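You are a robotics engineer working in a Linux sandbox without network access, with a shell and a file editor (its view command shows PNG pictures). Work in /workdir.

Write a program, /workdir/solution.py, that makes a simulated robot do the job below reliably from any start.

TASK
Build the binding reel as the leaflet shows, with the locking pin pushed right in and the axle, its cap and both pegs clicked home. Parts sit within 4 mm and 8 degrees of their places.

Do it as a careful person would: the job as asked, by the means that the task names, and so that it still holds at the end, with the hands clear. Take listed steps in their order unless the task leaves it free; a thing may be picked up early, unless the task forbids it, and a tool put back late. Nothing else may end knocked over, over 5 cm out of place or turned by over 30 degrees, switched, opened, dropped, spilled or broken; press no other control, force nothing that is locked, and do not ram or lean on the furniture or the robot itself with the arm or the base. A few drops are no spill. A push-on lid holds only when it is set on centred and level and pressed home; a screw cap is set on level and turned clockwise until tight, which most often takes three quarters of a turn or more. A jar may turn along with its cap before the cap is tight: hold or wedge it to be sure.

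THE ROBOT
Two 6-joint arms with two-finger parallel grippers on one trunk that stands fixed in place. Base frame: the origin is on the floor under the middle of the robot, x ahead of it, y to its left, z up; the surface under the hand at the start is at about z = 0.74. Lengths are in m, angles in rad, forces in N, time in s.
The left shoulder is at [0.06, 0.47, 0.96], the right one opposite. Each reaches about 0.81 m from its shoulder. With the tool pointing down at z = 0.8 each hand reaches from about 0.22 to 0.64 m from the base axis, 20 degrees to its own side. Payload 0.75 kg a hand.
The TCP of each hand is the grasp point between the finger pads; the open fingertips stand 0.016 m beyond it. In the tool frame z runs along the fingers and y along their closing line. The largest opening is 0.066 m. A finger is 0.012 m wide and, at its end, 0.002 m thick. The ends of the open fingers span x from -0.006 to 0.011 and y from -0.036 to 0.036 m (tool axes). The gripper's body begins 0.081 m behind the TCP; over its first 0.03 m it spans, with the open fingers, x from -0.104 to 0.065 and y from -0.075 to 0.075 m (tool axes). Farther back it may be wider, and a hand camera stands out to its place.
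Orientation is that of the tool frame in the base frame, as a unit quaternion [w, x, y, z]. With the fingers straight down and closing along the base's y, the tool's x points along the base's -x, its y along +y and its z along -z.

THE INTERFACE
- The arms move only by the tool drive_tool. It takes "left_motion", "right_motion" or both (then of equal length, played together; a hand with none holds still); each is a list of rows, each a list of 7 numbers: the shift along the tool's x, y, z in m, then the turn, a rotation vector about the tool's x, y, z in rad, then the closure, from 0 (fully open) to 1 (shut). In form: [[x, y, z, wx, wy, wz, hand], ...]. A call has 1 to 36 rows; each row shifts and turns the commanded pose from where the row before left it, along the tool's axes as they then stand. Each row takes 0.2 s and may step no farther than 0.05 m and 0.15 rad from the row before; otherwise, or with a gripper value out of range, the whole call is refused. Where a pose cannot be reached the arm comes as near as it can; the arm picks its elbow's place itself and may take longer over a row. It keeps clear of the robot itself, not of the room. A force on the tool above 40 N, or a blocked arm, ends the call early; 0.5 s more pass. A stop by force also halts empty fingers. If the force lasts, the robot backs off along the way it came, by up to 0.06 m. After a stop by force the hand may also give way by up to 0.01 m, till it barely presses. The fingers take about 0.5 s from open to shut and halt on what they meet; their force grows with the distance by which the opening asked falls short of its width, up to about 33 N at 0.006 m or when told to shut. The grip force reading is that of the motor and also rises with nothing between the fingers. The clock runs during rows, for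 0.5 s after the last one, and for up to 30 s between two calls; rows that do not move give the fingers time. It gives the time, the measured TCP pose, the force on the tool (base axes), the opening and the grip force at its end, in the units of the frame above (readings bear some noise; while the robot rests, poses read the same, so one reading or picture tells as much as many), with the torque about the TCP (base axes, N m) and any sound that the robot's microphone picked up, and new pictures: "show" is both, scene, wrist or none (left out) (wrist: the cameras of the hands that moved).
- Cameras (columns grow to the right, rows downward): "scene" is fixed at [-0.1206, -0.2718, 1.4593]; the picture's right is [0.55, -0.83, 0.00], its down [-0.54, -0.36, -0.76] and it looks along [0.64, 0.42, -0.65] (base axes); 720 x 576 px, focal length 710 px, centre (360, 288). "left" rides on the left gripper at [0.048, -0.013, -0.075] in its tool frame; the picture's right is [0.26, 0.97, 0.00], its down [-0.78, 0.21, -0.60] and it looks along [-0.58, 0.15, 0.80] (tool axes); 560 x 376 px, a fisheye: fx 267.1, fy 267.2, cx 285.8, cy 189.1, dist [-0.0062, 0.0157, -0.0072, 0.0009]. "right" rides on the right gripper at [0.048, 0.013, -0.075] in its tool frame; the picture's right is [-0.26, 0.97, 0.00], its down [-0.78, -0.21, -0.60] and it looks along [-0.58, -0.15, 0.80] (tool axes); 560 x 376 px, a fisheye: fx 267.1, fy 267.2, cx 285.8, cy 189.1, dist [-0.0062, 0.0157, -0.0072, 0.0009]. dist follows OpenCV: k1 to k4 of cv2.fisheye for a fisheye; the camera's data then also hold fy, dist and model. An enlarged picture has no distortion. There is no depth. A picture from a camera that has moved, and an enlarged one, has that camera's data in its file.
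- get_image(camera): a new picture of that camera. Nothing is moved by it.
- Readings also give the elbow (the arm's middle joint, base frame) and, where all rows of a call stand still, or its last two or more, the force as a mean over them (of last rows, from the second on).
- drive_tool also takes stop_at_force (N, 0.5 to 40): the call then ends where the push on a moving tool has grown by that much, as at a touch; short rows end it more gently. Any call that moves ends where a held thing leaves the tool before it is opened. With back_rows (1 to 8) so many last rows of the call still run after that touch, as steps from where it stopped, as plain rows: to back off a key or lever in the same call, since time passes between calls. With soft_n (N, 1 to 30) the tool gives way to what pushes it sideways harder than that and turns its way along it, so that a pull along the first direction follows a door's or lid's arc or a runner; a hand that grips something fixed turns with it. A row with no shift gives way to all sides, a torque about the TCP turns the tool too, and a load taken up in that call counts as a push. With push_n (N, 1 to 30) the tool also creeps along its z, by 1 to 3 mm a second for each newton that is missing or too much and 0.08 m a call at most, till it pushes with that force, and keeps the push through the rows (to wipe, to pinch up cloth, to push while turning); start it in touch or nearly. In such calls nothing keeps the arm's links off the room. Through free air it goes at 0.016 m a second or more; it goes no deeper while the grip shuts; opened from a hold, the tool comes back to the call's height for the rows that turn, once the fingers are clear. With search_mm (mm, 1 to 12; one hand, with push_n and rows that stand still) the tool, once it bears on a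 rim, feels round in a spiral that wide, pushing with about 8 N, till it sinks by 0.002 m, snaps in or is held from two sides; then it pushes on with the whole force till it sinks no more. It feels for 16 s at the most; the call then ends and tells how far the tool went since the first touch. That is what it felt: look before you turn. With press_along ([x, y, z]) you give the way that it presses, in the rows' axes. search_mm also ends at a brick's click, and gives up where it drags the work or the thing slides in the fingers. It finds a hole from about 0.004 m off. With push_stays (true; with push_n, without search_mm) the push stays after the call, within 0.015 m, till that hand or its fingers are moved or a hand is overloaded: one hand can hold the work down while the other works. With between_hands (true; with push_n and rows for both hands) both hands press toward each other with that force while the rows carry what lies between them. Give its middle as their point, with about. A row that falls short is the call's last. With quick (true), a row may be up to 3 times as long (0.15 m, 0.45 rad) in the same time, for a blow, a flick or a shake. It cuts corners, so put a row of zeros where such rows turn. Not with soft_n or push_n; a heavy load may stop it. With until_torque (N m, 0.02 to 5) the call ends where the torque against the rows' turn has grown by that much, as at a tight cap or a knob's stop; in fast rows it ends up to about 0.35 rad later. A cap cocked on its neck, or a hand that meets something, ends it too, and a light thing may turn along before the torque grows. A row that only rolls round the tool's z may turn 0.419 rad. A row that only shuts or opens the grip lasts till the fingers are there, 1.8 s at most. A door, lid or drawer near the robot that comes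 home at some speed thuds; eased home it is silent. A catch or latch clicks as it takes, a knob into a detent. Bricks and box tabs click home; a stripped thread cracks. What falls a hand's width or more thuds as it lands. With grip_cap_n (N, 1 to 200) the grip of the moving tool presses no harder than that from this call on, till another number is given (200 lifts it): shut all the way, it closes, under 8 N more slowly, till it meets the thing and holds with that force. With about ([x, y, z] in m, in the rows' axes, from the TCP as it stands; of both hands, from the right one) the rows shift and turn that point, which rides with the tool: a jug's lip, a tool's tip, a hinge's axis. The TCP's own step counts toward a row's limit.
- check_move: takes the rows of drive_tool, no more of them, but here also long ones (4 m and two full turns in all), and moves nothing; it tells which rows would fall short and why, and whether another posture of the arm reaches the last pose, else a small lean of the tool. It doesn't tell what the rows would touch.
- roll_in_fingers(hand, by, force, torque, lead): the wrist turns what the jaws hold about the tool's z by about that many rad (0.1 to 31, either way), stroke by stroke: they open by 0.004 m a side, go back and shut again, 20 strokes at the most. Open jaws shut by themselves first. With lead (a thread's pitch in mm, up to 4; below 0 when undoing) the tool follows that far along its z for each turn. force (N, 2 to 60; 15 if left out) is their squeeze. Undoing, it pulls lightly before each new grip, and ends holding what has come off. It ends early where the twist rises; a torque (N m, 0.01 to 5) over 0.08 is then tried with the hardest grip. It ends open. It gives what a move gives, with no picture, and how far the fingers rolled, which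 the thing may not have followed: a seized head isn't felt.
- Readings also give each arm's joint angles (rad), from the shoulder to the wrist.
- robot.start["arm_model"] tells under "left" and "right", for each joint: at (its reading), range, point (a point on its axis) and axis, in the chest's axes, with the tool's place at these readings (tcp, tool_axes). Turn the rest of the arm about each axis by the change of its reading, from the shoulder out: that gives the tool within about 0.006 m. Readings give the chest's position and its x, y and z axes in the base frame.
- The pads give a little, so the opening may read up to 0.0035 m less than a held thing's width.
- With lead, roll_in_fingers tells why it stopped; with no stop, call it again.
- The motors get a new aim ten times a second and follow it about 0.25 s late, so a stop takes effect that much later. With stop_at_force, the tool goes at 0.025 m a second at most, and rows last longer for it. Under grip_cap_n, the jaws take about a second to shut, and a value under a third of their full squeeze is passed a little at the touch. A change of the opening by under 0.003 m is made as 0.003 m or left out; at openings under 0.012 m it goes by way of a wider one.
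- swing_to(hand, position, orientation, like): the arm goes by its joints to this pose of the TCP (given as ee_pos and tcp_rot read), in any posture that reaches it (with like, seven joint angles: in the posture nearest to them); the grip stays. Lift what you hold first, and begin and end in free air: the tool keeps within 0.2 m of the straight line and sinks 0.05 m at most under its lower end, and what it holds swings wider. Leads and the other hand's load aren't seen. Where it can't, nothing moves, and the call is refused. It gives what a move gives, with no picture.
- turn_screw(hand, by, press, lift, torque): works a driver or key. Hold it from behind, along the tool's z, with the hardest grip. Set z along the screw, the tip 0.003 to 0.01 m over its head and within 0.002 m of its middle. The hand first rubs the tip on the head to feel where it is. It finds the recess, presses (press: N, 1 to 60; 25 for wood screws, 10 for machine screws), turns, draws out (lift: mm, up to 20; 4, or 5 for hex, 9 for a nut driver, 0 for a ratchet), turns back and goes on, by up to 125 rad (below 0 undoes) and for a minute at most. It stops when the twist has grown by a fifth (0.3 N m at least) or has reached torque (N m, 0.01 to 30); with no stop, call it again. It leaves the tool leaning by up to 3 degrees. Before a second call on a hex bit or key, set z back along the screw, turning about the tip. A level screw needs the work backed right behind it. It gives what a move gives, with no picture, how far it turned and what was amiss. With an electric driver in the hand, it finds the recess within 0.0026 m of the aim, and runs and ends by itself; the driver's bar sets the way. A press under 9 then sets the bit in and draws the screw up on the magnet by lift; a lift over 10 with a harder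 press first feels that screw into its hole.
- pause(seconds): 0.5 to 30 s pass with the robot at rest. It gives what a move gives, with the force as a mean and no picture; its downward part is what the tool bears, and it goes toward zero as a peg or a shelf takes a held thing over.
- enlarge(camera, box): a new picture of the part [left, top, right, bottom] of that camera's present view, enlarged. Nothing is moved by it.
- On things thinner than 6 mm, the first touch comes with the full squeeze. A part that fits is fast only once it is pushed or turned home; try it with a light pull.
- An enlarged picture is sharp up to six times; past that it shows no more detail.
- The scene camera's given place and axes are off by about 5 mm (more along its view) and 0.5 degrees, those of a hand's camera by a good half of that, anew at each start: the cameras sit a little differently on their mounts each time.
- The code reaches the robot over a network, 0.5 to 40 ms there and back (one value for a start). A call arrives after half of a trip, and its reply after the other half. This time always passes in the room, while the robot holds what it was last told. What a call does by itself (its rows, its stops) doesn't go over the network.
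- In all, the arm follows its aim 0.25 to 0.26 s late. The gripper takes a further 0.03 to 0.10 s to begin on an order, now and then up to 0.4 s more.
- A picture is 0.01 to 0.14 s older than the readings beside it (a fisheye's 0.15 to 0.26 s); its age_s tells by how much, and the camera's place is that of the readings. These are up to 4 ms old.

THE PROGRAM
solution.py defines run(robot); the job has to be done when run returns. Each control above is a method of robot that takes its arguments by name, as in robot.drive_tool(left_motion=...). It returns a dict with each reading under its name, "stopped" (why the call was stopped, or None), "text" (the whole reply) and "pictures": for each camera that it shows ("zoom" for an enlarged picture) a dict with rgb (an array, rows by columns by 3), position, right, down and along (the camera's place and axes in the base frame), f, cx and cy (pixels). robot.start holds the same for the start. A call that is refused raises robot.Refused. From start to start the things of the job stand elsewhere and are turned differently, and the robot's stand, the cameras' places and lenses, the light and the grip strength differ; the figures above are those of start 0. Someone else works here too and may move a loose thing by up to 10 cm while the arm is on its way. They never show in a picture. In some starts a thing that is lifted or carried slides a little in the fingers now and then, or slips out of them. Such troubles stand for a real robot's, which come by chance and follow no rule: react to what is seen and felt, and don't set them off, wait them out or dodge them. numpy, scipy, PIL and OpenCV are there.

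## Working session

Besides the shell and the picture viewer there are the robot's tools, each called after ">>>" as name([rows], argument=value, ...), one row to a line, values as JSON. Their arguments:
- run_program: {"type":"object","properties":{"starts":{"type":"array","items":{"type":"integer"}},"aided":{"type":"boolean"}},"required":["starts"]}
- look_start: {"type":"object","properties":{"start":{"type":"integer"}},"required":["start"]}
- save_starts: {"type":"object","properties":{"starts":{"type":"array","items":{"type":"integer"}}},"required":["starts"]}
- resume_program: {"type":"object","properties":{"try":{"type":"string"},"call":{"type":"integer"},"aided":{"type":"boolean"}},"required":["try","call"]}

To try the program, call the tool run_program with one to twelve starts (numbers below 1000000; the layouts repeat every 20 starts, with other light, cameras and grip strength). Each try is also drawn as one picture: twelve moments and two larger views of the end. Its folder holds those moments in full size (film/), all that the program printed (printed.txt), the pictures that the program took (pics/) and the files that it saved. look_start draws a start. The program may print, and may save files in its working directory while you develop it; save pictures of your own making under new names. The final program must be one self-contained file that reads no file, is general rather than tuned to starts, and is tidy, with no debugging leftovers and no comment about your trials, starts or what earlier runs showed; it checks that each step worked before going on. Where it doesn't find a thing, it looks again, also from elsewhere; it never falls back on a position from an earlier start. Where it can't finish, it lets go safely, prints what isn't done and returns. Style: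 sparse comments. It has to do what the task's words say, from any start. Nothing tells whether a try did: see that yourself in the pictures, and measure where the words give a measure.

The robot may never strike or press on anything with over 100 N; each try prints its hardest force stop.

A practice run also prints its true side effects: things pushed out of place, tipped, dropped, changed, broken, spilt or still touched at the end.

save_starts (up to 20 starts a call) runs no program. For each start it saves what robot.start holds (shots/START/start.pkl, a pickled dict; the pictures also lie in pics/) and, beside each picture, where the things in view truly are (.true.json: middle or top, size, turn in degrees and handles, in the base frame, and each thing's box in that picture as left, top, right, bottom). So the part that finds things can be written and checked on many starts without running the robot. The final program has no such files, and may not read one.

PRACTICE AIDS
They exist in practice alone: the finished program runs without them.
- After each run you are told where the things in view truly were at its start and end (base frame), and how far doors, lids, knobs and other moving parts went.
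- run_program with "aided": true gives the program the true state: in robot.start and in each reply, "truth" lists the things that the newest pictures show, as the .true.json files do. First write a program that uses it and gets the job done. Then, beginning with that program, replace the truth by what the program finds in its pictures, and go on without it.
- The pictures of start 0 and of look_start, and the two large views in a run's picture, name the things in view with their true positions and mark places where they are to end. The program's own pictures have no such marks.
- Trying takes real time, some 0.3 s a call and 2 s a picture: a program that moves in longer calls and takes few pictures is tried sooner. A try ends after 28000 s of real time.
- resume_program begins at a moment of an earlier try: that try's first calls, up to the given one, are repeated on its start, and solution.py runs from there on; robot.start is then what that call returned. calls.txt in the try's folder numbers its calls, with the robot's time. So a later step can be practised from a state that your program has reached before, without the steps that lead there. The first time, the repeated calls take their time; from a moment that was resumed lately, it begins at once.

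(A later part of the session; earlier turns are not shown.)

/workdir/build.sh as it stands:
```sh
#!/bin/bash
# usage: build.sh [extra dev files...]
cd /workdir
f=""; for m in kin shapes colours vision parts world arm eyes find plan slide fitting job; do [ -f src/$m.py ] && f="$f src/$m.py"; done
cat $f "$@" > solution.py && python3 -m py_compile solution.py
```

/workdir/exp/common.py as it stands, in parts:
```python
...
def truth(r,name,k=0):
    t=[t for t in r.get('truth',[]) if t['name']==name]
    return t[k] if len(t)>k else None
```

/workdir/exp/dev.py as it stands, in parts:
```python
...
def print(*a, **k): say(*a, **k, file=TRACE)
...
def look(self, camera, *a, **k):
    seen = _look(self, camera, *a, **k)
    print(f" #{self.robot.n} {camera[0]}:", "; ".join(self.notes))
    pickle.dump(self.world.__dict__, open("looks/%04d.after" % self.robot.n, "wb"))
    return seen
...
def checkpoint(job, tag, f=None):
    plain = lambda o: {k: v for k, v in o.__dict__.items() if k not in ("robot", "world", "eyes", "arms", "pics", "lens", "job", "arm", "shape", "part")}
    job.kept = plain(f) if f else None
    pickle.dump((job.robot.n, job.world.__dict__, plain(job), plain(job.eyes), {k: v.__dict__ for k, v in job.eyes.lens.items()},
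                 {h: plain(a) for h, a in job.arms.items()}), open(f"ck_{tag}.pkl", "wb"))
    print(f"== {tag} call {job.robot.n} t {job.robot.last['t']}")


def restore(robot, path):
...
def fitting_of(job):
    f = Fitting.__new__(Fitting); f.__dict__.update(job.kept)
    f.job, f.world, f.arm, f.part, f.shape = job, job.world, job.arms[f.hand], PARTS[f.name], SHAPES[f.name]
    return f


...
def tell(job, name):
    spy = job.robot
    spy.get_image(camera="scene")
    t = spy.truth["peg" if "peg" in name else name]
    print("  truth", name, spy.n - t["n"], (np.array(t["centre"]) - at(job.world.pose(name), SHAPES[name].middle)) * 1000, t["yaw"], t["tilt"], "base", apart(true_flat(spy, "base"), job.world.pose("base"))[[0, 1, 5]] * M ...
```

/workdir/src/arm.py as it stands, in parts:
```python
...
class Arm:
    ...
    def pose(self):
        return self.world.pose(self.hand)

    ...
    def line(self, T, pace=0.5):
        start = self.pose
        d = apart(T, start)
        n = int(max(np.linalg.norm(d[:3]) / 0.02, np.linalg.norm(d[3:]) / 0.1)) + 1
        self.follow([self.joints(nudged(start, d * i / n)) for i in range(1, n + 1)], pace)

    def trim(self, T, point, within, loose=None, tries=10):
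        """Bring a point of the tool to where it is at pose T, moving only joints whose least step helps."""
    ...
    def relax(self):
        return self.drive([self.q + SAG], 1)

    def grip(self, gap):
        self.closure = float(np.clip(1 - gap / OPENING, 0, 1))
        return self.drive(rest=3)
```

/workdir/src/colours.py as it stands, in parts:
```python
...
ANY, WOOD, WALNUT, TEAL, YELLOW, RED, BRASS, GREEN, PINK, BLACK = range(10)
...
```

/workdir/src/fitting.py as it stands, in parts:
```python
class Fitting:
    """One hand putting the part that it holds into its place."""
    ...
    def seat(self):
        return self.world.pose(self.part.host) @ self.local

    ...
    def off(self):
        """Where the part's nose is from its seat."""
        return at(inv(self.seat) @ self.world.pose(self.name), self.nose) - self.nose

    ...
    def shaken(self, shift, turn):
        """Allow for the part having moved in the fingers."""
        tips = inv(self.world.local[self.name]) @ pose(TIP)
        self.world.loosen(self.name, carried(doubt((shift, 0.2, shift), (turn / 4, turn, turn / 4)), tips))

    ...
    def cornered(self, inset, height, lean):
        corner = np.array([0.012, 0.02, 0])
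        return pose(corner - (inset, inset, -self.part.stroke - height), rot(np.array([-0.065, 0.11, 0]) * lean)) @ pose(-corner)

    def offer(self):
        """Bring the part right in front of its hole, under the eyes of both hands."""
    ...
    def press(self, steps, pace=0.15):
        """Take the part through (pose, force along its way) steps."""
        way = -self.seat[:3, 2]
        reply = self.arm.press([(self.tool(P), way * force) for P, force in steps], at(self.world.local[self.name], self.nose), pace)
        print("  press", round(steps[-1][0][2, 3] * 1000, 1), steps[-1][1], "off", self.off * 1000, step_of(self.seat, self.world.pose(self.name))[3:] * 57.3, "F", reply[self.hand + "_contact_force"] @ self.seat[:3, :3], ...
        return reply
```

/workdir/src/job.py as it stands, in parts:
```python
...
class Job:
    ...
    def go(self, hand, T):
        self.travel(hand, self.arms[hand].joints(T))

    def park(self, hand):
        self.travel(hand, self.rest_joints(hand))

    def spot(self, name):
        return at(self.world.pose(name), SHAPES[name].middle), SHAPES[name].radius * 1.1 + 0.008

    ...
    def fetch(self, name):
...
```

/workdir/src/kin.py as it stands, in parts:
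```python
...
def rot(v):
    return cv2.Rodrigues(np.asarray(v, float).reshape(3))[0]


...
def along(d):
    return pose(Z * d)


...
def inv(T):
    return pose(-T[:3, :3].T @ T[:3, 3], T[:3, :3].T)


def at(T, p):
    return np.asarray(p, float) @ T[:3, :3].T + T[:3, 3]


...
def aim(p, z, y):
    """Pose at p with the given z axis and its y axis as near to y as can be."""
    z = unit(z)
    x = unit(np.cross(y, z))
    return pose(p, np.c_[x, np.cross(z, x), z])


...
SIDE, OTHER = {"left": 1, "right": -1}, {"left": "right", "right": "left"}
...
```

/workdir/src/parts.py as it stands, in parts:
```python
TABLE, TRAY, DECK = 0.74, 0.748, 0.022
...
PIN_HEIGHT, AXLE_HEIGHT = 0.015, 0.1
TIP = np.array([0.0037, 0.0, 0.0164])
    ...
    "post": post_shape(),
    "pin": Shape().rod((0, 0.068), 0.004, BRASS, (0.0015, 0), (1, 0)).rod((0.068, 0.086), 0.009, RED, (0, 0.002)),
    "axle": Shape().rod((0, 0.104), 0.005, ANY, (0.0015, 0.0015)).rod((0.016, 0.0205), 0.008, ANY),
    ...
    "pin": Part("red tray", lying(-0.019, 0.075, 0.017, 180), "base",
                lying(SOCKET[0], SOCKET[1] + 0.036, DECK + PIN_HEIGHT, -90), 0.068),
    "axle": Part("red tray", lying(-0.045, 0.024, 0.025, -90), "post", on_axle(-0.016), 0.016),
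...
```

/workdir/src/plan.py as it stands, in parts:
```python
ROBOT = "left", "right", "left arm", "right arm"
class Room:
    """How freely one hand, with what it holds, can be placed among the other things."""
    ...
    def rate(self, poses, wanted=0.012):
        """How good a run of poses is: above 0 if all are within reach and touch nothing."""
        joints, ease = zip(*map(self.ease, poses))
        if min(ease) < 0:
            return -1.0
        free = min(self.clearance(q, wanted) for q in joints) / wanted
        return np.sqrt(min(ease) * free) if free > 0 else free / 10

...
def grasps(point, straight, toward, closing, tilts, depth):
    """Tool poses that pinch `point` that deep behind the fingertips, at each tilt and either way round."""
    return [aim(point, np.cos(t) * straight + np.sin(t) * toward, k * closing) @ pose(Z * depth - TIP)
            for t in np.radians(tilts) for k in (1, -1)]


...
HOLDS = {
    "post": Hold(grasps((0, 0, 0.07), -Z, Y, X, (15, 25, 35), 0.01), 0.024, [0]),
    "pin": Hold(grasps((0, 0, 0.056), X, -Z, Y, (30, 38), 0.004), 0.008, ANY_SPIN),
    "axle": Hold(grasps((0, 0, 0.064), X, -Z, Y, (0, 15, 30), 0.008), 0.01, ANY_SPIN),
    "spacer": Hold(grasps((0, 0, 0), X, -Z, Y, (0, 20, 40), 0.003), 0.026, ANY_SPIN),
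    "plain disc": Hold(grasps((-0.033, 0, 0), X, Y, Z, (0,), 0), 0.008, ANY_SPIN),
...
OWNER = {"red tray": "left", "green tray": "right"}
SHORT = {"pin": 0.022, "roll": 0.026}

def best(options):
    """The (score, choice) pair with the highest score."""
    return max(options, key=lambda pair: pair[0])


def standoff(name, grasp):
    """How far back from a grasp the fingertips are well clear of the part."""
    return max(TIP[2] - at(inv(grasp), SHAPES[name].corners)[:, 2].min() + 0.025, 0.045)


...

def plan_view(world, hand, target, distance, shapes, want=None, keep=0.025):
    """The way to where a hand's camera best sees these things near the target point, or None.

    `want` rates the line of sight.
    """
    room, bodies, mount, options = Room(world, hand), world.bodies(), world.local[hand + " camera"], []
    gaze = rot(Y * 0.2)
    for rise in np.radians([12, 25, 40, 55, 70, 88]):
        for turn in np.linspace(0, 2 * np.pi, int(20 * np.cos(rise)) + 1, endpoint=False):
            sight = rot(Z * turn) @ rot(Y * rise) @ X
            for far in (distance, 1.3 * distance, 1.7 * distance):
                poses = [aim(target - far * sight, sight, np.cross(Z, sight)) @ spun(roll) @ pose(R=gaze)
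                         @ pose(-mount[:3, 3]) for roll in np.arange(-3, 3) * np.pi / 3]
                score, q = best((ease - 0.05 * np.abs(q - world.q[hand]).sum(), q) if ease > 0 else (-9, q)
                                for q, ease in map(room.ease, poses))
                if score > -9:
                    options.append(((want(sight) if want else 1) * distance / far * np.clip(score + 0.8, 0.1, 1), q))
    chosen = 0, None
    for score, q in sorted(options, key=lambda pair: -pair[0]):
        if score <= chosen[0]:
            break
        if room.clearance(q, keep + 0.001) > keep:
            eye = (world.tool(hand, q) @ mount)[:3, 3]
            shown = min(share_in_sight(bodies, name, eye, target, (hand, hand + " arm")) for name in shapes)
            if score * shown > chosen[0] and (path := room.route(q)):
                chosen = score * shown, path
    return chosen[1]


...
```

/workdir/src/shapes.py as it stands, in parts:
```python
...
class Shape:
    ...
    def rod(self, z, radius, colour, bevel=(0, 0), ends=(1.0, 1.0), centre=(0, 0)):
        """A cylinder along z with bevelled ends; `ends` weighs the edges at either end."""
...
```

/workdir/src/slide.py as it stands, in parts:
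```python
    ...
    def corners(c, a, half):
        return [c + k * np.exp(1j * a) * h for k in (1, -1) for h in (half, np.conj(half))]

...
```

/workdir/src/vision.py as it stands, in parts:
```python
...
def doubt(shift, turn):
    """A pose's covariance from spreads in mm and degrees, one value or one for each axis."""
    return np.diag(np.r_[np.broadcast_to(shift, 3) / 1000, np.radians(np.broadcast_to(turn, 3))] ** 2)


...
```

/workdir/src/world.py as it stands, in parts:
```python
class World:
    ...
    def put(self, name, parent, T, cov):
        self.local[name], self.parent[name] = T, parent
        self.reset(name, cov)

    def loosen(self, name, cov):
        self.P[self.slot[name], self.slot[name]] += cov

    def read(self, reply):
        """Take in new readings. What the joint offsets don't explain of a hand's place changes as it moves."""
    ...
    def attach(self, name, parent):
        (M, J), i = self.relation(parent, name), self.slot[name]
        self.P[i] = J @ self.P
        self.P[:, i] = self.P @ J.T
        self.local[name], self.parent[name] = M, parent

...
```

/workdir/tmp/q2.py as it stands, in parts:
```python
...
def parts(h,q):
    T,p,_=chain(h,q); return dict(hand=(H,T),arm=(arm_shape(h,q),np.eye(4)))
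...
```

>>> resume_program(try="020_start29", call=105, aided=true)

```text
start 29: the program ran to its end; ended at 227 s after 60 calls; force stops 0; side effects: br post is still touched; picture: runs/023_start29/film.png
truly, at the start (base frame, m): reel base middle [0.434, 0.262, 0.766], turned -86.0 degrees; reel post middle [0.529, 0.66, 0.808], turned -96.0 degrees; locking pin middle [0.382, 0.665, 0.757], turned -90.0 degrees; spacer middle [0.372, 0.011, 0.761], turned -164.0 degrees; plain disc middle [0.517, 0.038, 0.803], turned -167.0 degrees; binding roll middle [0.516, -0.029, 0.786], turned -164.0 degrees; crank disc middle [0.515, -0.11, 0.803], turned 89.0 degrees; guide bar middle [0.474, 0.588, 0.754], turned -99.0 degrees; reel axle middle [0.399, 0.562, 0.765], turned -91.0 degrees; axle cap middle [0.37, -0.071, 0.762], turned 92.0 degrees; guide peg middle [0.544, 0.57, 0.776], turned -90.0 degrees; guide peg middle [0.544, 0.51, 0.776], turned -90.0 degrees; green parts tray middle [0.441, -0.042, 0.755], turned -91.0 degrees; red parts tray middle [0.444, 0.59, 0.754], turned -90.0 degrees; binding reel leaflet middle [0.748, 0.219, 0.873], turned -81.0 degrees
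truly, at the end (base frame, m): reel base middle [0.391, 0.189, 0.766], turned 180.0 degrees; reel post middle [0.471, 0.166, 0.822], turned -11.0 degrees; locking pin middle [0.382, 0.665, 0.757], turned -90.0 degrees; spacer middle [0.372, 0.011, 0.761], turned -164.0 degrees; plain disc middle [0.517, 0.038, 0.803], turned -167.0 degrees; binding roll middle [0.516, -0.029, 0.786], turned -164.0 degrees; crank disc middle [0.515, -0.11, 0.803], turned 89.0 degrees; guide bar middle [0.474, 0.588, 0.754], turned -99.0 degrees; reel axle middle [0.399, 0.562, 0.765], turned -90.0 degrees; guide peg middle [0.544, 0.57, 0.776], turned -90.0 degrees; guide peg middle [0.544, 0.51, 0.776], turned -90.0 degrees; green parts tray middle [0.441, -0.042, 0.755], turned -91.0 degrees; binding reel leaflet middle [0.753, 0.22, 0.873], turned -82.0 degrees; red parts tray middle [0.444, 0.59, 0.754], turned -90.0 degrees
```

```bash
cd /workdir; cut -c1-220 runs/023_start29/trace.txt | head -50; cat runs/023_start29/printed.txt | tail
```

```text
fetch post left 1.29 [ 0.26  0.   -0.97]
 #110 l: red tray 0.78/301 2.5mm 0.5d; post 0.87/393 0.7mm 0.6d
  trim 0.9023437534827614
  gap 0.0234 off [ 0.34 -0.03  0.78 -0.46  0.55 -0.08]
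 #116 l: post 0.89/369 1.8mm 1.4d
  in hand [ 0.26  2.52  1.62  1.98 -0.1  -0.3 ]
place post 1.0
 #120 l: base 0.81/511 0.6mm 0.7d; post 0.89/782 5.7mm 0.9d
 #125 r: base 0.76/762 4.2mm 1.0d; post 0.82/279 2.6mm 0.6d
 #128 s: base 0.90/662 3.7mm 0.6d; post 0.63/244 2.0mm 0.6d
 #131 l: base 0.83/426 0.8mm 0.3d; post 0.92/580 0.3mm 0.3d
  miss [-2.91 -4.41  2.08] [-1.03  0.43 -0.47]
  trim 0.4748756471017657
 #139 r: base 0.69/651 0.4mm 0.3d; post 0.81/290 1.5mm 0.5d
 #142 s: base 0.95/684 0.2mm 0.1d; post 0.62/237 0.9mm 0.4d
 #145 l: base 0.81/481 0.7mm 0.2d; post 0.91/582 0.3mm 0.3d
  miss [ 0.02 -0.27 -0.53] [-0.24 -0.26  0.14]
== offered call 145 t 212.5
  truth post 0 [ 5.23 -0.34 -0.39] 32.0 96 base [4.99 0.8  0.11]
  press 29.6 1 off [-2.34 -1.22 30.  ] [-3.75  6.32 -0.08] F [0.2 0.4 7.2] 0.0234
  press 28.6 1.5 off [ 0.48 -0.13 29.25] [-3.97  6.32  0.42] F [-4.    1.69 -0.6 ] 0.0234
 #151 l: base 0.81/504 0.2mm 0.4d; post 0.91/577 0.2mm 0.2d
 #154 r: base 0.64/517 0.9mm 0.4d; post 0.71/162 1.2mm 0.6d
  press 21.5 2 off [ 0.58 -1.23 18.56] [-0.94  1.29 -0.23] F [ 1.8 -1.  -0.8] 0.0234
  press 15.0 2 off [ 0.79 -1.24 11.49] [-0.32 -0.15 -0.21] F [ 2.5 -1.7 -0.8] 0.0234
  press 0.0 2 off [ 0.02 -0.61 -0.11] [-0.04  0.09 -0.01] F [-1.   0.5  5.2] 0.0234
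  press 0.0 5 off [ 0.09 -0.5  -0.16] [-0.04  0.08 -0.02] F [ 1.5 -0.9  5. ] 0.0234
 #161 l: base 0.90/444 1.7mm 0.6d; post 0.90/440 0.8mm 0.6d
 #164 r: base 0.63/518 0.7mm 0.3d; post 0.80/172 2.4mm 0.3d
[ 0.22  0.2  -0.76]
== in call 164 t 226.6
  truth post 0 [ 5.26 -0.45  0.95] -11.0 90 base [4.73 0.66 0.08]
t: 226.6
left_ee_pos: [0.4697, 0.1603, 0.8407]
left_tcp_rot: [0.085, 0.682, 0.724, -0.053]
left_contact_force: [-0.3, 0.2, 6.4]
left_mean force: [-0.94, 0.53, 5.76]
left_moment: [0.02, -0.07, -0.02]
left_finger_gap: 0.0234
left_grip_force: 20.9
left_joint angles: [0.597, 0.593, 0.0, 1.461, 0.162, 0.942, -1.002]
left_elbow: [0.24, 0.348, 1.1758]
right_ee_pos: [0.3959, 0.1128, 0.8241]
right_tcp_rot: [-0.567, 0.648, -0.503, 0.076]
right_contact_force: [-0.4, -0.5, 1.0]
right_mean force: [-0.54, -0.71, 0.64]
right_moment: [-0.02, 0.02, -0.04]
right_finger_gap: 0.0659
right_grip_force: 0.0
right_joint angles: [1.148, 0.913, 0.0, 1.401, -2.347, 0.499, 1.501]
```

```bash
cd /workdir && python3 - <<'E'
s=open('src/fitting.py').read()
s+='''
    def engage(self):
        """Lead the part a little way into its hole; tells whether it went."""
        stroke = self.part.stroke
        if self.name == "post":
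            self.press([(self.cornered(0.0022, -0.003, 1), 0.5)])
            self.press([(self.cornered(-0.003, -0.004, 1), 1.5)])
            self.press([(self.cornered(-0.002, -0.006, 0.6), 2), (self.cornered(-0.001, -0.009, 0.2), 2)])
        else:
            self.press([(along(stroke), 0), (along(stroke - 0.003), 1)])
            self.press([(along(stroke - 0.006), 3)])
        return self.off[2] < stroke - 0.004

    def feed(self, depth, force):
        way = np.linspace(self.off[2], depth, int(abs(self.off[2] - depth) / 0.008) + 2)[1:]
        self.press([(along(d), 1.5) for d in way])
        return self.press([(along(depth), force)])

    def release(self):
        world, arm, name = self.world, self.arm, self.name
        arm.relax()
        back = standoff(name, inv(world.local[name]))
        arm.grip(HOLDS[name].width + 0.01)
        world.attach(name, self.part.host)
        world.loosen(name, doubt(1, 1.5))
        self.job.placed[name] = self.place
        arm.line(arm.pose @ along(-back), 0.3)
'''
open('src/fitting.py','w').write(s)

s=open('src/plan.py').read()
s=s.replace('''def plan_view(''','''def plan_push(world, name, point, way, hands=SIDE):
    """Poses of shut fingertips on a point of a part, for pushing it that way: (score, (hand, pose))."""
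    options = []
    for hand in hands:
        room = Room(world, hand, 0, skip=(name, *ROBOT))
        for lean in (0, 0.3, 0.55, 0.8):
            for turn in np.linspace(0, 2 * np.pi, 12 if lean else 1, endpoint=False):
                for roll in np.arange(8) * np.pi / 4:
                    T = aim(point, way, (0.6, 0.8, 0.01)) @ pose(R=rot(rot(Z * turn) @ X * lean) @ rot(Z * roll)) @ pose(-TIP)
                    score = room.rate([pose(d * way) @ T for d in (-0.03, 0)], 0.012)
                    options.append((score * np.cos(lean) ** 2 * (1 - 0.3 * abs(T[:3, 1] @ way)), (hand, T)))
    return best(options)


def plan_view(''')
open('src/plan.py','w').write(s)
E
cat > exp/g3.py <<'E'


def run(robot):
    job = restore(robot, "023_start29/ck_in.pkl"); w = job.world
    f = fitting_of(job); f.release()
    job.eyes.look("left", ["base", "post"], [job.spot("post")])
    print(f.off * 1000)
    job.park("right")
    checkpoint(job, "post")
    name = "pin"
    f = Fitting(job, job.fetch(name), name); f.offer()
    checkpoint(job, "offered", f)
    print(f.engage())
    f.feed(SHORT[name], 2)
    f.shaken(2, 3); f.look(SIDE); print(f.off * 1000)
    f.release()
    checkpoint(job, "pin", f)
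    end = Z * f.shape.corners[:, 2].max(); way = -f.seat[:3, 2]
    sc, (h, T) = plan_push(w, name, at(f.seat, end), way); print(sc, h, T[:3].T)
    arm = job.arms[h]; G = inv(f.seat) @ T
    arm.grip(0)
    job.go(h, f.seat @ along(f.off[2] + .025) @ G)
    f.look([h]); print(f.off * 1000)
    arm.trim(f.seat @ along(f.off[2] + .004) @ G, TIP, .001, way)
    for d, F in ((.015, 1), (.008, 2), (0, 2), (0, 4), (0, 6)):
        r = arm.press([(f.seat @ along(d) @ G, way * F)], TIP)
        print(d, F, (at(inv(f.seat) @ arm.pose, TIP) - end) * 1000, r[h + "_contact_force"] @ f.seat[:3, :3])
    arm.line(f.seat @ along(.03) @ G)
    w.put(name, "base", f.local, doubt((.5, .5, 5), (1, 1, 1)))
    f.look([h, "scene"]); print(f.off * 1000)
    checkpoint(job, "pinned", f)
    tell(job, name)
E
./build.sh exp/dev.py exp/g3.py
```

```text
(no output)
```

>>> resume_program(try="023_start29", call=164, aided=true)

```text
start 29: the program ran to its end; ended at 328 s after 85 calls; force stops 0; side effects: none; picture: runs/024_start29/film.png
truly, at the start (base frame, m): reel base middle [0.434, 0.262, 0.766], turned -86.0 degrees; reel post middle [0.529, 0.66, 0.808], turned -96.0 degrees; locking pin middle [0.382, 0.665, 0.757], turned -90.0 degrees; spacer middle [0.372, 0.011, 0.761], turned -164.0 degrees; plain disc middle [0.517, 0.038, 0.803], turned -167.0 degrees; binding roll middle [0.516, -0.029, 0.786], turned -164.0 degrees; crank disc middle [0.515, -0.11, 0.803], turned 89.0 degrees; guide bar middle [0.474, 0.588, 0.754], turned -99.0 degrees; reel axle middle [0.399, 0.562, 0.765], turned -91.0 degrees; axle cap middle [0.37, -0.071, 0.762], turned 92.0 degrees; guide peg middle [0.544, 0.57, 0.776], turned -90.0 degrees; guide peg middle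 [0.544, 0.51, 0.776], turned -90.0 degrees; green parts tray middle [0.441, -0.042, 0.755], turned -91.0 degrees; red parts tray middle [0.444, 0.59, 0.754], turned -90.0 degrees; binding reel leaflet middle [0.748, 0.219, 0.873], turned -81.0 degrees
truly, at the end (base frame, m): reel base middle [0.391, 0.189, 0.766], turned 180.0 degrees; reel post middle [0.471, 0.166, 0.822], turned 173.0 degrees; locking pin middle [0.471, 0.175, 0.777], turned 180.0 degrees; spacer middle [0.372, 0.011, 0.761], turned -164.0 degrees; plain disc middle [0.517, 0.038, 0.803], turned -167.0 degrees; binding roll middle [0.516, -0.029, 0.786], turned -164.0 degrees; crank disc middle [0.515, -0.11, 0.803], turned 89.0 degrees; guide bar middle [0.474, 0.588, 0.754], turned -99.0 degrees; reel axle middle [0.399, 0.562, 0.765], turned -90.0 degrees; axle cap middle [0.37, -0.071, 0.762], turned 92.0 degrees; guide peg middle [0.544, 0.57, 0.776], turned -90.0 degrees; guide peg middle [0.544, 0.51, 0.776], turned -90.0 degrees; green parts tray middle [0.441, -0.042, 0.755], turned -91.0 degrees; binding reel leaflet middle [0.753, 0.22, 0.873], turned -82.0 degrees; red parts tray middle [0.444, 0.59, 0.754], turned -90.0 degrees
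```

```bash
cd /workdir; cut -c1-220 runs/024_start29/trace.txt | head -70; cat runs/024_start29/printed.txt | tail
```

```text
 #170 l: base 0.93/401 1.2mm 0.2d; post 0.79/484 3.0mm 1.4d
[ 0.83 -0.58 -0.65]
== post call 171 t 240.2
fetch pin left 0.27 [ 0.62  0.   -0.79]
 #177 l: red tray 0.77/197 2.5mm 0.5d; pin 0.79/373 0.5mm 0.4d
  trim 0.4923917319170813
  gap 0.0148 off [-0.01 -0.38  0.14 -0.47  0.38  0.11]
 #189 l: pin 0.82/370 1.1mm 1.5d
  in hand [-0.5   0.21  0.73 -0.21  0.96 -0.29]
place pin 0.41
 #192 l: base 0.98/201 0.7mm 0.3d; pin 0.69/148 0.0mm 0.5d
 #197 r: base 0.81/655 1.0mm 0.3d; pin 0.86/125 1.4mm 2.4d
 #200 s: base 0.90/301 0.6mm 0.1d; pin -
 #202 l: base 0.70/107 0.3mm 0.1d; pin 0.72/150 0.3mm 0.9d
  miss [-0.24 -1.78  5.73] [ 0.5  -1.63 -0.17]
  trim 0.46594555815056043
 #211 r: base 0.81/662 0.5mm 0.1d; pin 0.68/121 0.9mm 0.3d
 #214 s: base 0.90/249 0.5mm 0.0d; pin 1.00/19 0.2mm 0.0d
 #216 l: base 0.71/116 0.4mm 0.2d; pin 0.71/144 0.2mm 0.6d
  miss [-0.43  0.12 -1.04] [ 0.24 -0.12 -0.02]
== offered call 216 t 293.8
  press 65.0 1 off [-0.56  0.39 63.04] [ 0.03 -0.26  0.14] F [-0.1  2.1  0.9] 0.0148
  press 62.0 3 off [-1.18  1.13 57.77] [0.05 0.05 0.18] F [-1.9  2.4  1.4] 0.0148
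True
  press 22.0 1.5 off [ 0.03  1.26 20.01] [ 0.28 -0.05  0.19] F [-1.1   3.4   1.69] 0.0148
  press 22.0 2 off [-0.53 -0.32 19.83] [-0.07 -0.    0.06] F [ 1.8  -2.8  -0.89] 0.0148
 #223 l: base 0.84/465 0.5mm 0.6d; pin 0.64/190 3.0mm 2.8d
 #226 r: base 0.83/661 0.7mm 0.1d; pin 0.50/64 2.0mm 1.5d
[ 0.64  0.   18.91]
== pin call 229 t 307.4
0.6021906759246933 left [[-0.7   0.37 -0.62]
 [ 0.72  0.37 -0.59]
 [ 0.01 -0.85 -0.52]
 [ 0.47  0.23  0.79]]
 #234 l: base 0.79/320 1.0mm 0.6d; pin 0.75/139 4.6mm 4.4d
[-0.05  0.17 21.7 ]
0.015 1 [ 0.31  0.58 12.12] [ 0.4 -0.5  1.8]
0.008 2 [0.2  2.1  4.49] [0.3 1.5 1.7]
0 2 [-0.13 -3.64  3.24] [-2.7  1.6  4.4]
0 4 [-0.37 -3.49  2.97] [-0.3 -2.5  6.3]
0 6 [-0.67 -3.33  2.68] [-0.7 -0.9  6.5]
 #245 l: base 0.66/331 0.3mm 0.3d; pin 0.87/137 2.7mm 0.8d
 #248 s: base 1.00/83 0.1mm 0.0d; pin -
[-0.13  0.38  2.01]
== pinned call 248 t 328.0
  truth pin 0 [ 5.14 -0.38  0.07] 180.0 90 base [4.82 0.58 0.03]
```

```bash
cd /workdir && rm -f tmp/a.png; python3 tmp/v.py 024 460 177:1 189:1 216:1 211:1 245:1 245:1r
```

```text
(no output)
```

View /workdir/tmp/a.png

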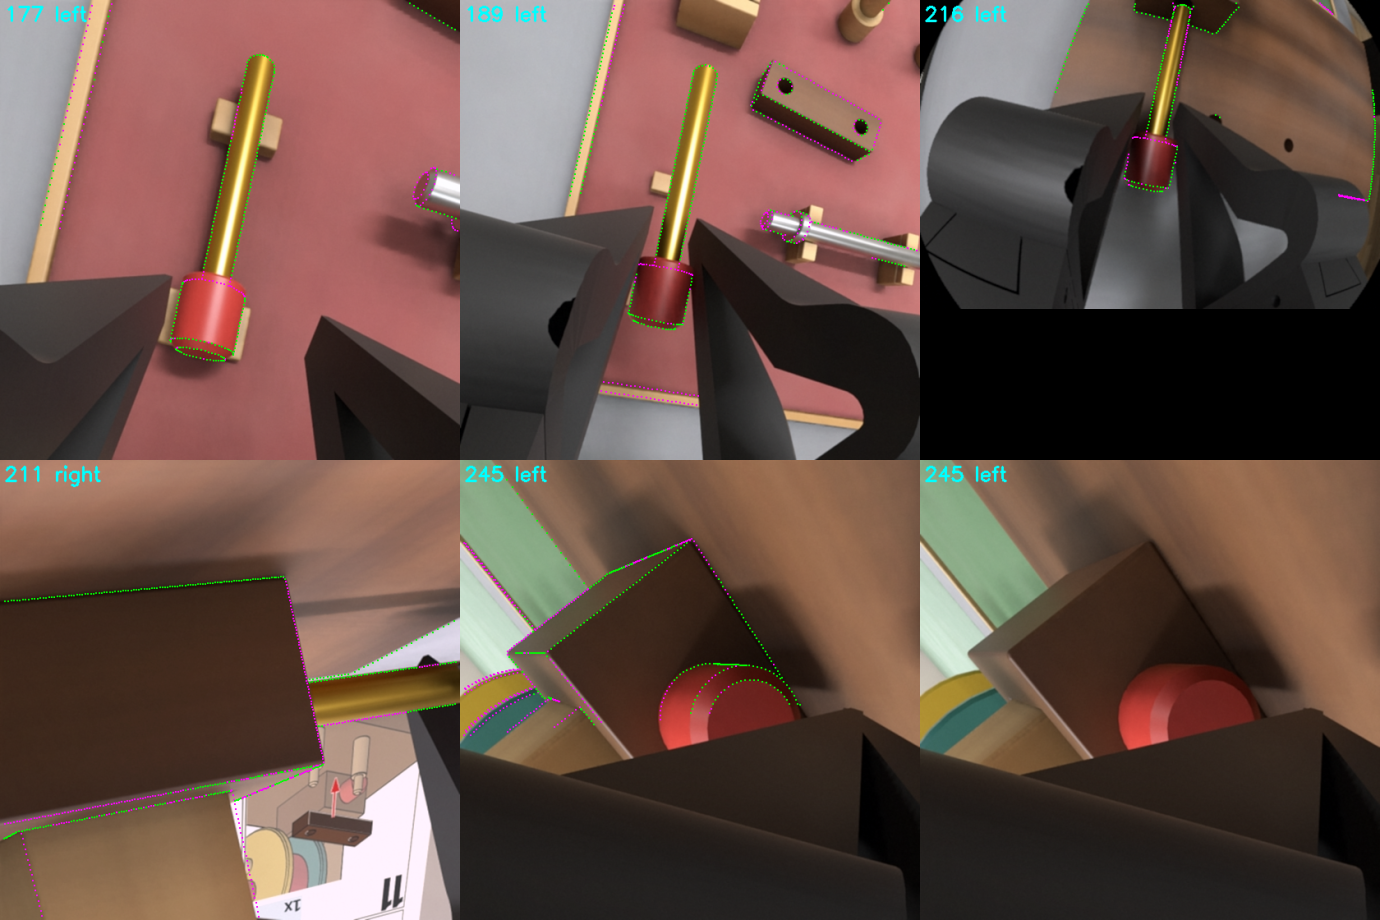

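```bash
cd /workdir && python3 - <<'E'
s=open('src/parts.py').read()
s=s.replace("rod((0, 0.068), 0.004, BRASS, (0.0015, 0), (1, 0)).rod((0.068, 0.086)","rod((0, 0.066), 0.004, BRASS, (0.0015, 0), (1, 0)).rod((0.066, 0.086)")
s=s.replace("SOCKET[1] + 0.036, DECK + PIN_HEIGHT, -90), 0.068)","SOCKET[1] + 0.034, DECK + PIN_HEIGHT, -90), 0.066)")
open('src/parts.py','w').write(s)
s=open('src/plan.py').read()
s=s.replace('grasps((0, 0, 0.056), X, -Z, Y, (30, 38), 0.004)','grasps((0, 0, 0.042), X, -Z, Y, (28, 35), 0.004)').replace('"pin": 0.022','"pin": 0.035')
open('src/plan.py','w').write(s)
E
cat > exp/g4.py <<'E'


def run(robot):
    job = restore(robot, "024_start29/ck_pinned.pkl"); w = job.world
    job.park("right")
    for name in ("axle", "first peg", "second peg", "bar"):
        f = Fitting(job, job.fetch(name), name); f.offer()
        checkpoint(job, "offered_" + name[:3], f)
        print(f.engage())
        f.feed(0, 3)
        if name != "bar":
            for F in (5, 7, 9, 11, 13, 16, 20):
                r = f.press([(along(0), F)])
                if "sound" in r["text"] or "click" in r["text"]: break
        f.shaken(2, 3); w.loosen("base", doubt((3, 3, 0), (0, 0, 1))); f.look(SIDE); print(f.off * 1000)
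        f.release()
        f.look([f.hand]); print(f.off * 1000)
        tell(job, name); print(job.robot.truth["base"]["centre"], job.robot.truth["peg" if "peg" in name else name])
        job.park("right")
        checkpoint(job, name[:3])
E
./build.sh exp/dev.py exp/g4.py
```

```text
(no output)
```

>>> resume_program(try="024_start29", call=248, aided=true)

```text
start 29: the program ran to its end; ended at 625 s after 276 calls; force stops 0; side effects: none; picture: runs/025_start29/film.png
truly, at the start (base frame, m): reel base middle [0.434, 0.262, 0.766], turned -86.0 degrees; reel post middle [0.529, 0.66, 0.808], turned -96.0 degrees; locking pin middle [0.382, 0.665, 0.757], turned -90.0 degrees; spacer middle [0.372, 0.011, 0.761], turned -164.0 degrees; plain disc middle [0.517, 0.038, 0.803], turned -167.0 degrees; binding roll middle [0.516, -0.029, 0.786], turned -164.0 degrees; crank disc middle [0.515, -0.11, 0.803], turned 89.0 degrees; guide bar middle [0.474, 0.588, 0.754], turned -99.0 degrees; reel axle middle [0.399, 0.562, 0.765], turned -91.0 degrees; axle cap middle [0.37, -0.071, 0.762], turned 92.0 degrees; guide peg middle [0.544, 0.57, 0.776], turned -90.0 degrees; guide peg middle [0.544, 0.51, 0.776], turned -90.0 degrees; green parts tray middle [0.441, -0.042, 0.755], turned -91.0 degrees; red parts tray middle [0.444, 0.59, 0.754], turned -90.0 degrees; binding reel leaflet middle [0.748, 0.219, 0.873], turned -81.0 degrees
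truly, at the end (base frame, m): reel base middle [0.415, 0.185, 0.766], turned -176.0 degrees; reel post middle [0.496, 0.168, 0.822], turned -178.0 degrees; locking pin middle [0.495, 0.178, 0.777], turned -175.0 degrees; spacer middle [0.372, 0.011, 0.761], turned -122.0 degrees; plain disc middle [0.517, 0.038, 0.803], turned -121.0 degrees; binding roll middle [0.516, -0.029, 0.786], turned -122.0 degrees; crank disc middle [0.515, -0.11, 0.803], turned 89.0 degrees; guide bar middle [0.434, 0.251, 0.798], turned -169.0 degrees; reel axle middle [0.358, 0.05, 0.756], turned -130.0 degrees; axle cap middle [0.37, -0.071, 0.762], turned 91.0 degrees; guide peg middle [0.473, 0.239, 0.769], turned 78.0 degrees; guide peg middle [0.408, 0.246, 0.778], turned -139.0 degrees; green parts tray middle [0.441, -0.042, 0.755], turned -91.0 degrees; red parts tray middle [0.441, 0.589, 0.754], turned -90.0 degrees; binding reel leaflet middle [0.753, 0.22, 0.873], turned -82.0 degrees
```

```bash
cd /workdir; cut -c1-200 runs/025_start29/trace.txt | head -170; cat runs/025_start29/printed.txt | tail
```

```text
fetch axle left 1.28 [ 0. -0. -1.]
 #254 l: red tray 0.64/168 0.3mm 0.5d; axle 0.66/307 1.0mm 1.2d
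  trim 0.8097325049261745
  gap 0.009 off [-0.11 -0.18  0.58  0.07 -0.26 -0.36]
 #260 l: axle 0.69/150 0.2mm 0.9d
  in hand [-0.42  0.2   0.38  0.51  0.62  0.48]
place axle 1.0
 #264 l: base 0.93/105 1.0mm 0.2d; post 0.67/300 1.5mm 0.9d; axle 0.70/278 1.8mm 0.9d
 #269 r: base 0.90/330 2.5mm 0.6d; post 0.78/500 1.2mm 1.9d; axle 0.64/214 1.2mm 1.2d
 #272 s: base 0.95/542 0.3mm 0.1d; post 0.69/395 1.2mm 0.6d; axle 0.75/252 1.4mm 0.4d
 #275 l: base 0.93/120 0.5mm 0.1d; post 0.83/303 0.5mm 0.3d; axle 0.75/371 1.4mm 0.6d
  miss [-1.03  1.18  5.57] [-0.45 -1.56 -0.59]
  trim 1.0363563370171502
 #288 r: base 0.89/347 0.4mm 0.1d; post 0.73/453 0.9mm 0.9d; axle 0.66/224 0.8mm 0.3d
 #291 s: base 0.94/541 0.3mm 0.1d; post 0.70/387 0.8mm 0.4d; axle 0.76/281 0.5mm 0.2d
 #294 l: base 0.92/115 0.3mm 0.1d; post 0.81/275 0.6mm 0.3d; axle 0.77/383 0.7mm 0.5d
  miss [ 0.15  0.8  -1.48] [-0.05  0.22 -1.02]
== offered_axl call 294 t 382.5
  press 13.0 1 off [ 2.29  0.24 13.8 ] [ 0.21 -0.05 -0.04] F [ 2.04 -1.79  2.71] 0.009
  press 10.0 3 off [ 1.5   0.83 13.09] [ 0.13 -0.35 -0.28] F [ 2.14 -5.22 11.63] 0.009
False
  press 0.0 1.5 off [ 0.44  4.84 10.15] [ 0.01 -0.55 -0.58] F [ 0.8  -5.92 13.03] 0.009
  press 0.0 3 off [-0.48  5.29  7.81] [ 0.27 -0.34 -0.19] F [ 1.63 -2.96 11.22] 0.009
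  press 0.0 5 off [-2.27  5.12  4.85] [ 0.56 -0.06  0.11] F [ 1.84 -1.81 12.51] 0.009
  press 0.0 7 off [-2.43  4.9   2.31] [0.26 0.38 0.38] F [0.12 2.   7.49] 0.009
  press 0.0 9 off [-2.69  4.48  1.93] [0.62 0.42 0.25] F [ 0.36  0.19 10.9 ] 0.009
  press 0.0 11 off [-2.67  2.52 -0.51] [0.38 0.75 0.13] F [ 1.22  1.04 10.4 ] 0.009
  press 0.0 13 off [-2.3  -1.08 -4.44] [0.27 0.77 0.13] F [ 0.92  0.4  11.7 ] 0.009
  press 0.0 16 off [-1.88 -4.01 -8.88] [-0.06  1.13  0.17] F [-0.09  1.41 10.69] 0.009
  press 0.0 20 off [ -1.33 -11.17 -20.9 ] [-0.36  2.22  0.41] F [1.49 4.64 7.78] 0.0101
 #308 l: base 0.62/123 10.0mm 4.5d; post 0.23/52 2.0mm 0.4d; axle 0.82/196 7.3mm 5.9d
 #311 r: base 0.41/162 0.7mm 0.4d; post 0.09/72 0.9mm 0.2d; axle 0.75/150 4.9mm 4.1d
[-0.26 -2.96 -8.64]
 #317 l: base 0.41/115 2.3mm 0.3d; post 0.11/39 0.9mm 0.2d; axle 0.33/71 1.8mm 5.3d
[-0.77 -1.56 -8.67]
  truth axle 0 [  1.17  -1.91 -16.33] 0.0 107 base [20.2   0.77 -0.09]
[0.415, 0.185, 0.766] {'name': 'reel axle', 'centre': [0.438, 0.173, 0.848], 'size': [0.016, 0.016, 0.104], 'yaw': 0.0, 'tilt': 107, 'foot_top_z': [0.824, 0.871], 'n': 318}
== axl call 319 t 408.5
fetch first peg left 0.96 [-0.    0.42 -0.91]
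 #324 l: red tray 0.65/146 2.6mm 0.5d; first peg 0.76/260 2.6mm 0.7d
  trim 0.9435096730226206
  gap 0.0126 off [ 0.65 -0.11  0.55  0.61 -0.69  0.25]
 #331 l: first peg 0.69/323 1.1mm 1.1d
  in hand [ 0.02  0.65  1.47 -1.53 -0.6  -0.11]
place first peg 0.7
 #336 l: base 0.47/170 3.4mm 0.5d; first peg 0.60/207 0.4mm 0.6d
 #341 r: base 0.48/212 1.2mm 0.3d; first peg 0.79/243 2.5mm 2.5d
 #344 s: base 0.49/245 2.3mm 0.3d; first peg 0.61/54 1.5mm 0.2d
 #347 l: base 0.57/174 0.5mm 0.3d; first peg 0.63/250 0.4mm 0.4d
  miss [ 1.81 -0.53  3.25] [ 1.34 -0.17  0.16]
  trim 0.5671674412127136
 #358 r: base 0.45/201 1.2mm 0.3d; first peg 0.81/247 0.7mm 0.9d
 #361 s: base 0.50/266 2.1mm 0.3d; first peg 0.60/51 0.4mm 0.1d
 #364 l: base 0.59/178 0.7mm 0.3d; first peg 0.62/261 0.3mm 0.3d
  miss [-0.05  0.48  0.03] [-0.1   0.23 -0.01]
== offered_fir call 364 t 458.3
  press 11.0 1 off [ 0.71  0.09 14.05] [-0.15  0.05 -0.03] F [ 2.63 -0.61 10.3 ] 0.0126
  press 8.0 3 off [ 0.37 -0.27 13.87] [0.04 0.15 0.29] F [ 6.43  0.72 16.9 ] 0.0126
False
  press 0.0 1.5 off [-2.32 -1.36  9.11] [-0.1   0.71  0.64] F [ 4.66  1.04 18.5 ] 0.0126
  press 0.0 3 off [-2.4  -1.38  8.68] [-0.1   0.64  0.68] F [ 4.09  1.32 19.2 ] 0.0126
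  press 0.0 5 off [-2.27 -1.25  6.72] [-0.3   0.54  0.51] F [ 3.46  0.96 18.7 ] 0.0126
  press 0.0 7 off [-2.13 -1.32  6.  ] [-0.29  0.59  0.2 ] F [ 0.3  -0.72 19.3 ] 0.0126
  press 0.0 9 off [-2.1  -0.64  4.56] [-0.14  0.55  0.25] F [-0.35  0.19 20.3 ] 0.0126
  press 0.0 11 off [-1.79 -0.6   1.85] [0.05 0.3  0.11] F [-0.71  0.4  18.3 ] 0.0126
  press 0.0 13 off [-1.96 -0.81  0.97] [-0.2   0.32  0.19] F [-5.33 -2.22 17.1 ] 0.0126
  press 0.0 16 off [ 3.04  0.53 -4.89] [-0.26 -0.47 -0.02] F [-6.68 -2.45 13.6 ] 0.0126
  press 0.0 20 off [ 3.94  0.82 -5.07] [-0.14 -0.63 -0.05] F [-2.91  0.72  9.9 ] 0.0126
 #378 l: base 0.78/231 14.3mm 0.4d; first peg 0.28/117 1.0mm 1.4d
 #381 r: base 0.89/326 2.7mm 0.3d; first peg 0.34/83 2.4mm 2.4d
[12.78 11.63 -5.12]
 #387 l: base 0.93/304 0.9mm 0.1d; first peg 0.28/89 2.4mm 2.4d
[13.84 11.15 -4.99]
  truth first peg 0 [103.93 255.8    5.15] -90.0 0 base [ 5.6  -0.81 -0.36]
[0.415, 0.185, 0.766] {'name': 'guide peg', 'centre': [0.541, 0.509, 0.776], 'size': [0.014, 0.014, 0.056], 'yaw': -90.0, 'tilt': 0, 'foot_top_z': [0.748, 0.804], 'n': 388}
== fir call 389 t 483.5
fetch second peg left 0.9 [ 0.22  0.61 -0.77]
 #394 l: red tray 0.70/152 0.7mm 0.4d; second peg 0.90/353 3.3mm 0.6d
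  trim 0.8065088332687664
  gap 0.0126 off [-0.02  0.63 -0.27 -0.39 -0.47  0.15]
 #402 l: second peg 0.84/315 1.1mm 1.3d
  in hand [-0.12  1.06  0.67  1.74  0.07 -0.09]
place second peg 0.7
 #406 l: base 0.91/259 0.9mm 0.1d; second peg 0.80/536 0.1mm 0.2d
 #411 r: base 0.97/332 0.7mm 0.4d; second peg 0.60/116 1.6mm 0.3d
 #414 s: base 0.94/493 0.8mm 0.2d; second peg 0.71/114 0.6mm 0.4d
 #417 l: base 0.88/225 0.1mm 0.1d; second peg 0.83/472 0.5mm 0.2d
  miss [-0.46  0.52  3.95] [0.24 0.06 0.1 ]
  trim 0.43390795563859147
 #426 r: base 0.96/318 0.4mm 0.1d; second peg 0.65/143 0.4mm 0.4d
 #429 s: base 0.94/503 0.1mm 0.1d; second peg 0.73/113 0.2mm 0.1d
 #432 l: base 0.91/222 0.3mm 0.1d; second peg 0.84/455 0.5mm 0.0d
  miss [ 0.25  0.06 -0.84] [-0.1   0.01 -0.31]
== offered_sec call 432 t 530.8
  press 11.0 1 off [ 0.79  1.22 12.69] [ 0.32 -0.06 -0.59] F [-3.33 -1.84  9.8 ] 0.0126
  press 8.0 3 off [0.17 1.72 7.67] [ 0.06  0.03 -0.29] F [-1.69  0.91  6.2 ] 0.0126
True
   #435 drive_tool ['heard: snap'] 
  press 0.0 1.5 off [0.2  1.82 1.89] [ 0.16  0.3  -0.19] F [-4.67 -2.02  9.1 ] 0.0126
  press 0.0 3 off [0.39 1.77 1.61] [ 0.25 -0.03 -0.21] F [-2.13 -0.6   9.4 ] 0.0126
  press 0.0 5 off [0.4  1.81 1.54] [ 0.27 -0.01 -0.31] F [-2.09  0.7  12.2 ] 0.0126
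  press 0.0 7 off [0.12 1.6  1.17] [ 0.19  0.06 -0.23] F [ 0.64  1.87 14.6 ] 0.0126
  press 0.0 9 off [0.21 1.53 0.87] [ 0.18 -0.08 -0.24] F [-0.96  0.06 15.7 ] 0.0126
  press 0.0 11 off [0.1  1.52 0.85] [ 0.18 -0.02 -0.23] F [-0.33 -0.25 16.8 ] 0.0126
  press 0.0 13 off [-0.1   0.87 -0.13] [ 0.02  0.32 -0.36] F [-1.58 -0.49 18.2 ] 0.0126
  press 0.0 16 off [-0.07  0.72 -0.28] [ 0.15  0.02 -0.32] F [ 4.58  1.6  15.  ] 0.0126
  press 0.0 20 off [-0.61  0.13 -0.89] [-0.05  0.23 -0.55] F [ 5.39  2.26 16.5 ] 0.0126
 #446 l: base 0.83/214 0.3mm 0.0d; second peg 0.87/432 3.0mm 1.6d
 #449 r: base 0.92/280 0.2mm 0.1d; second peg 0.58/91 0.5mm 0.4d
[-0.2  -0.03  2.09]
 #455 l: base 0.90/253 0.3mm 0.2d; second peg 0.88/425 1.2mm 1.6d
[-0.19 -0.29  1.69]
  truth second peg 0 [ 5.5  -0.39  0.49] -140.0 1 base [ 5.62  0.22 -0.28]
[0.415, 0.185, 0.766] {'name': 'guide peg', 'centre': [0.408, 0.246, 0.778], 'size': [0.014, 0.014, 0.056], 'yaw': -140.0, 'tilt': 1, 'foot_top_z': [0.75, 0.806], 'n': 456}
== sec call 457 t 558.4
fetch bar left 0.37 [ 0.07  0.42 -0.91]
 #462 l: red tray 0.73/145 1.5mm 0.3d; bar 0.96/415 2.5mm 0.3d
  trim 0.7422423486700871
  gap 0.0212 off [-0.19  0.86 -0.75  0.29 -0.11 -0.11]
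 #472 l: bar 0.93/406 1.5mm 0.6d
  in hand [-0.08  0.19  0.89  0.37 -0.1   0.12]
place bar 0.55
 #476 l: base 0.87/311 0.6mm 0.4d; bar 0.88/477 0.5mm 0.9d
 #481 r: base 0.95/481 0.2mm 0.1d; bar 0.18/48 2.2mm 0.7d
 #484 s: base 0.94/547 0.3mm 0.1d; bar 0.19/59 1.6mm 0.6d
 #487 l: base 0.86/302 0.3mm 0.3d; bar 0.64/276 0.7mm 0.6d
  miss [-2.56 -0.18  5.33] [-0.58  0.23 -0.74]
  trim 0.6817579204830694
 #500 r: base 0.95/472 0.4mm 0.0d; bar 0.04/16 0.8mm 0.2d
 #503 s: base 0.91/535 0.3mm 0.1d; bar 0.14/49 1.1mm 0.7d
 #506 l: base 0.86/295 0.2mm 0.2d; bar 0.46/200 0.5mm 0.2d
  miss [-0.33  0.11  1.19] [-0.52 -0.48 -0.24]
== offered_bar call 506 t 606.3
  press 11.0 1 off [-3.65  1.   16.42] [ 0.13  0.89 -0.22] F [ 1.73 -0.86 12.5 ] 0.0212
  press 8.0 3 off [-2.25  0.68 11.25] [0.21 0.36 0.12] F [ 0.54  0.64 12.2 ] 0.0212
False
  press 0.0 1.5 off [ 0.21 -1.03 -1.02] [-0.31  0.08 -0.01] F [-0.25  0.72  2.2 ] 0.0187
  press 0.0 3 off [ 0.72 -1.63 -1.62] [-0.46 -0.13  0.01] F [-1.46  0.61 -0.8 ] 0.0187
 #513 l: base 0.87/308 0.4mm 0.1d; bar 0.35/139 5.2mm 1.1d
 #516 r: base 0.95/423 0.3mm 0.1d; bar 0.05/16 5.3mm 1.2d
[ 0.93 -1.57 -1.52]
 #522 l: base 0.85/325 0.7mm 0.3d; bar 0.80/416 2.1mm 12.8d
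[ 0.56 -2.02  0.87]
  truth bar 0 [5.13 0.57 1.48] -169.0 12 base [ 5.72  0.21 -0.32]
[0.415, 0.185, 0.766] {'name': 'guide bar', 'centre': [0.434, 0.251, 0.798], 'size': [0.076, 0.022, 0.012], 'yaw': -169.0, 'tilt': 12, 'foot_top_z': [0.783, 0.812], 'n': 523}
== bar call 524 t 625.1
```

```bash
cd /workdir && rm -f tmp/a.png; python3 tmp/v.py 025 460 288:1 294:1 291:1 311:1r 455:1 449:1
```

```text
(no output)
```

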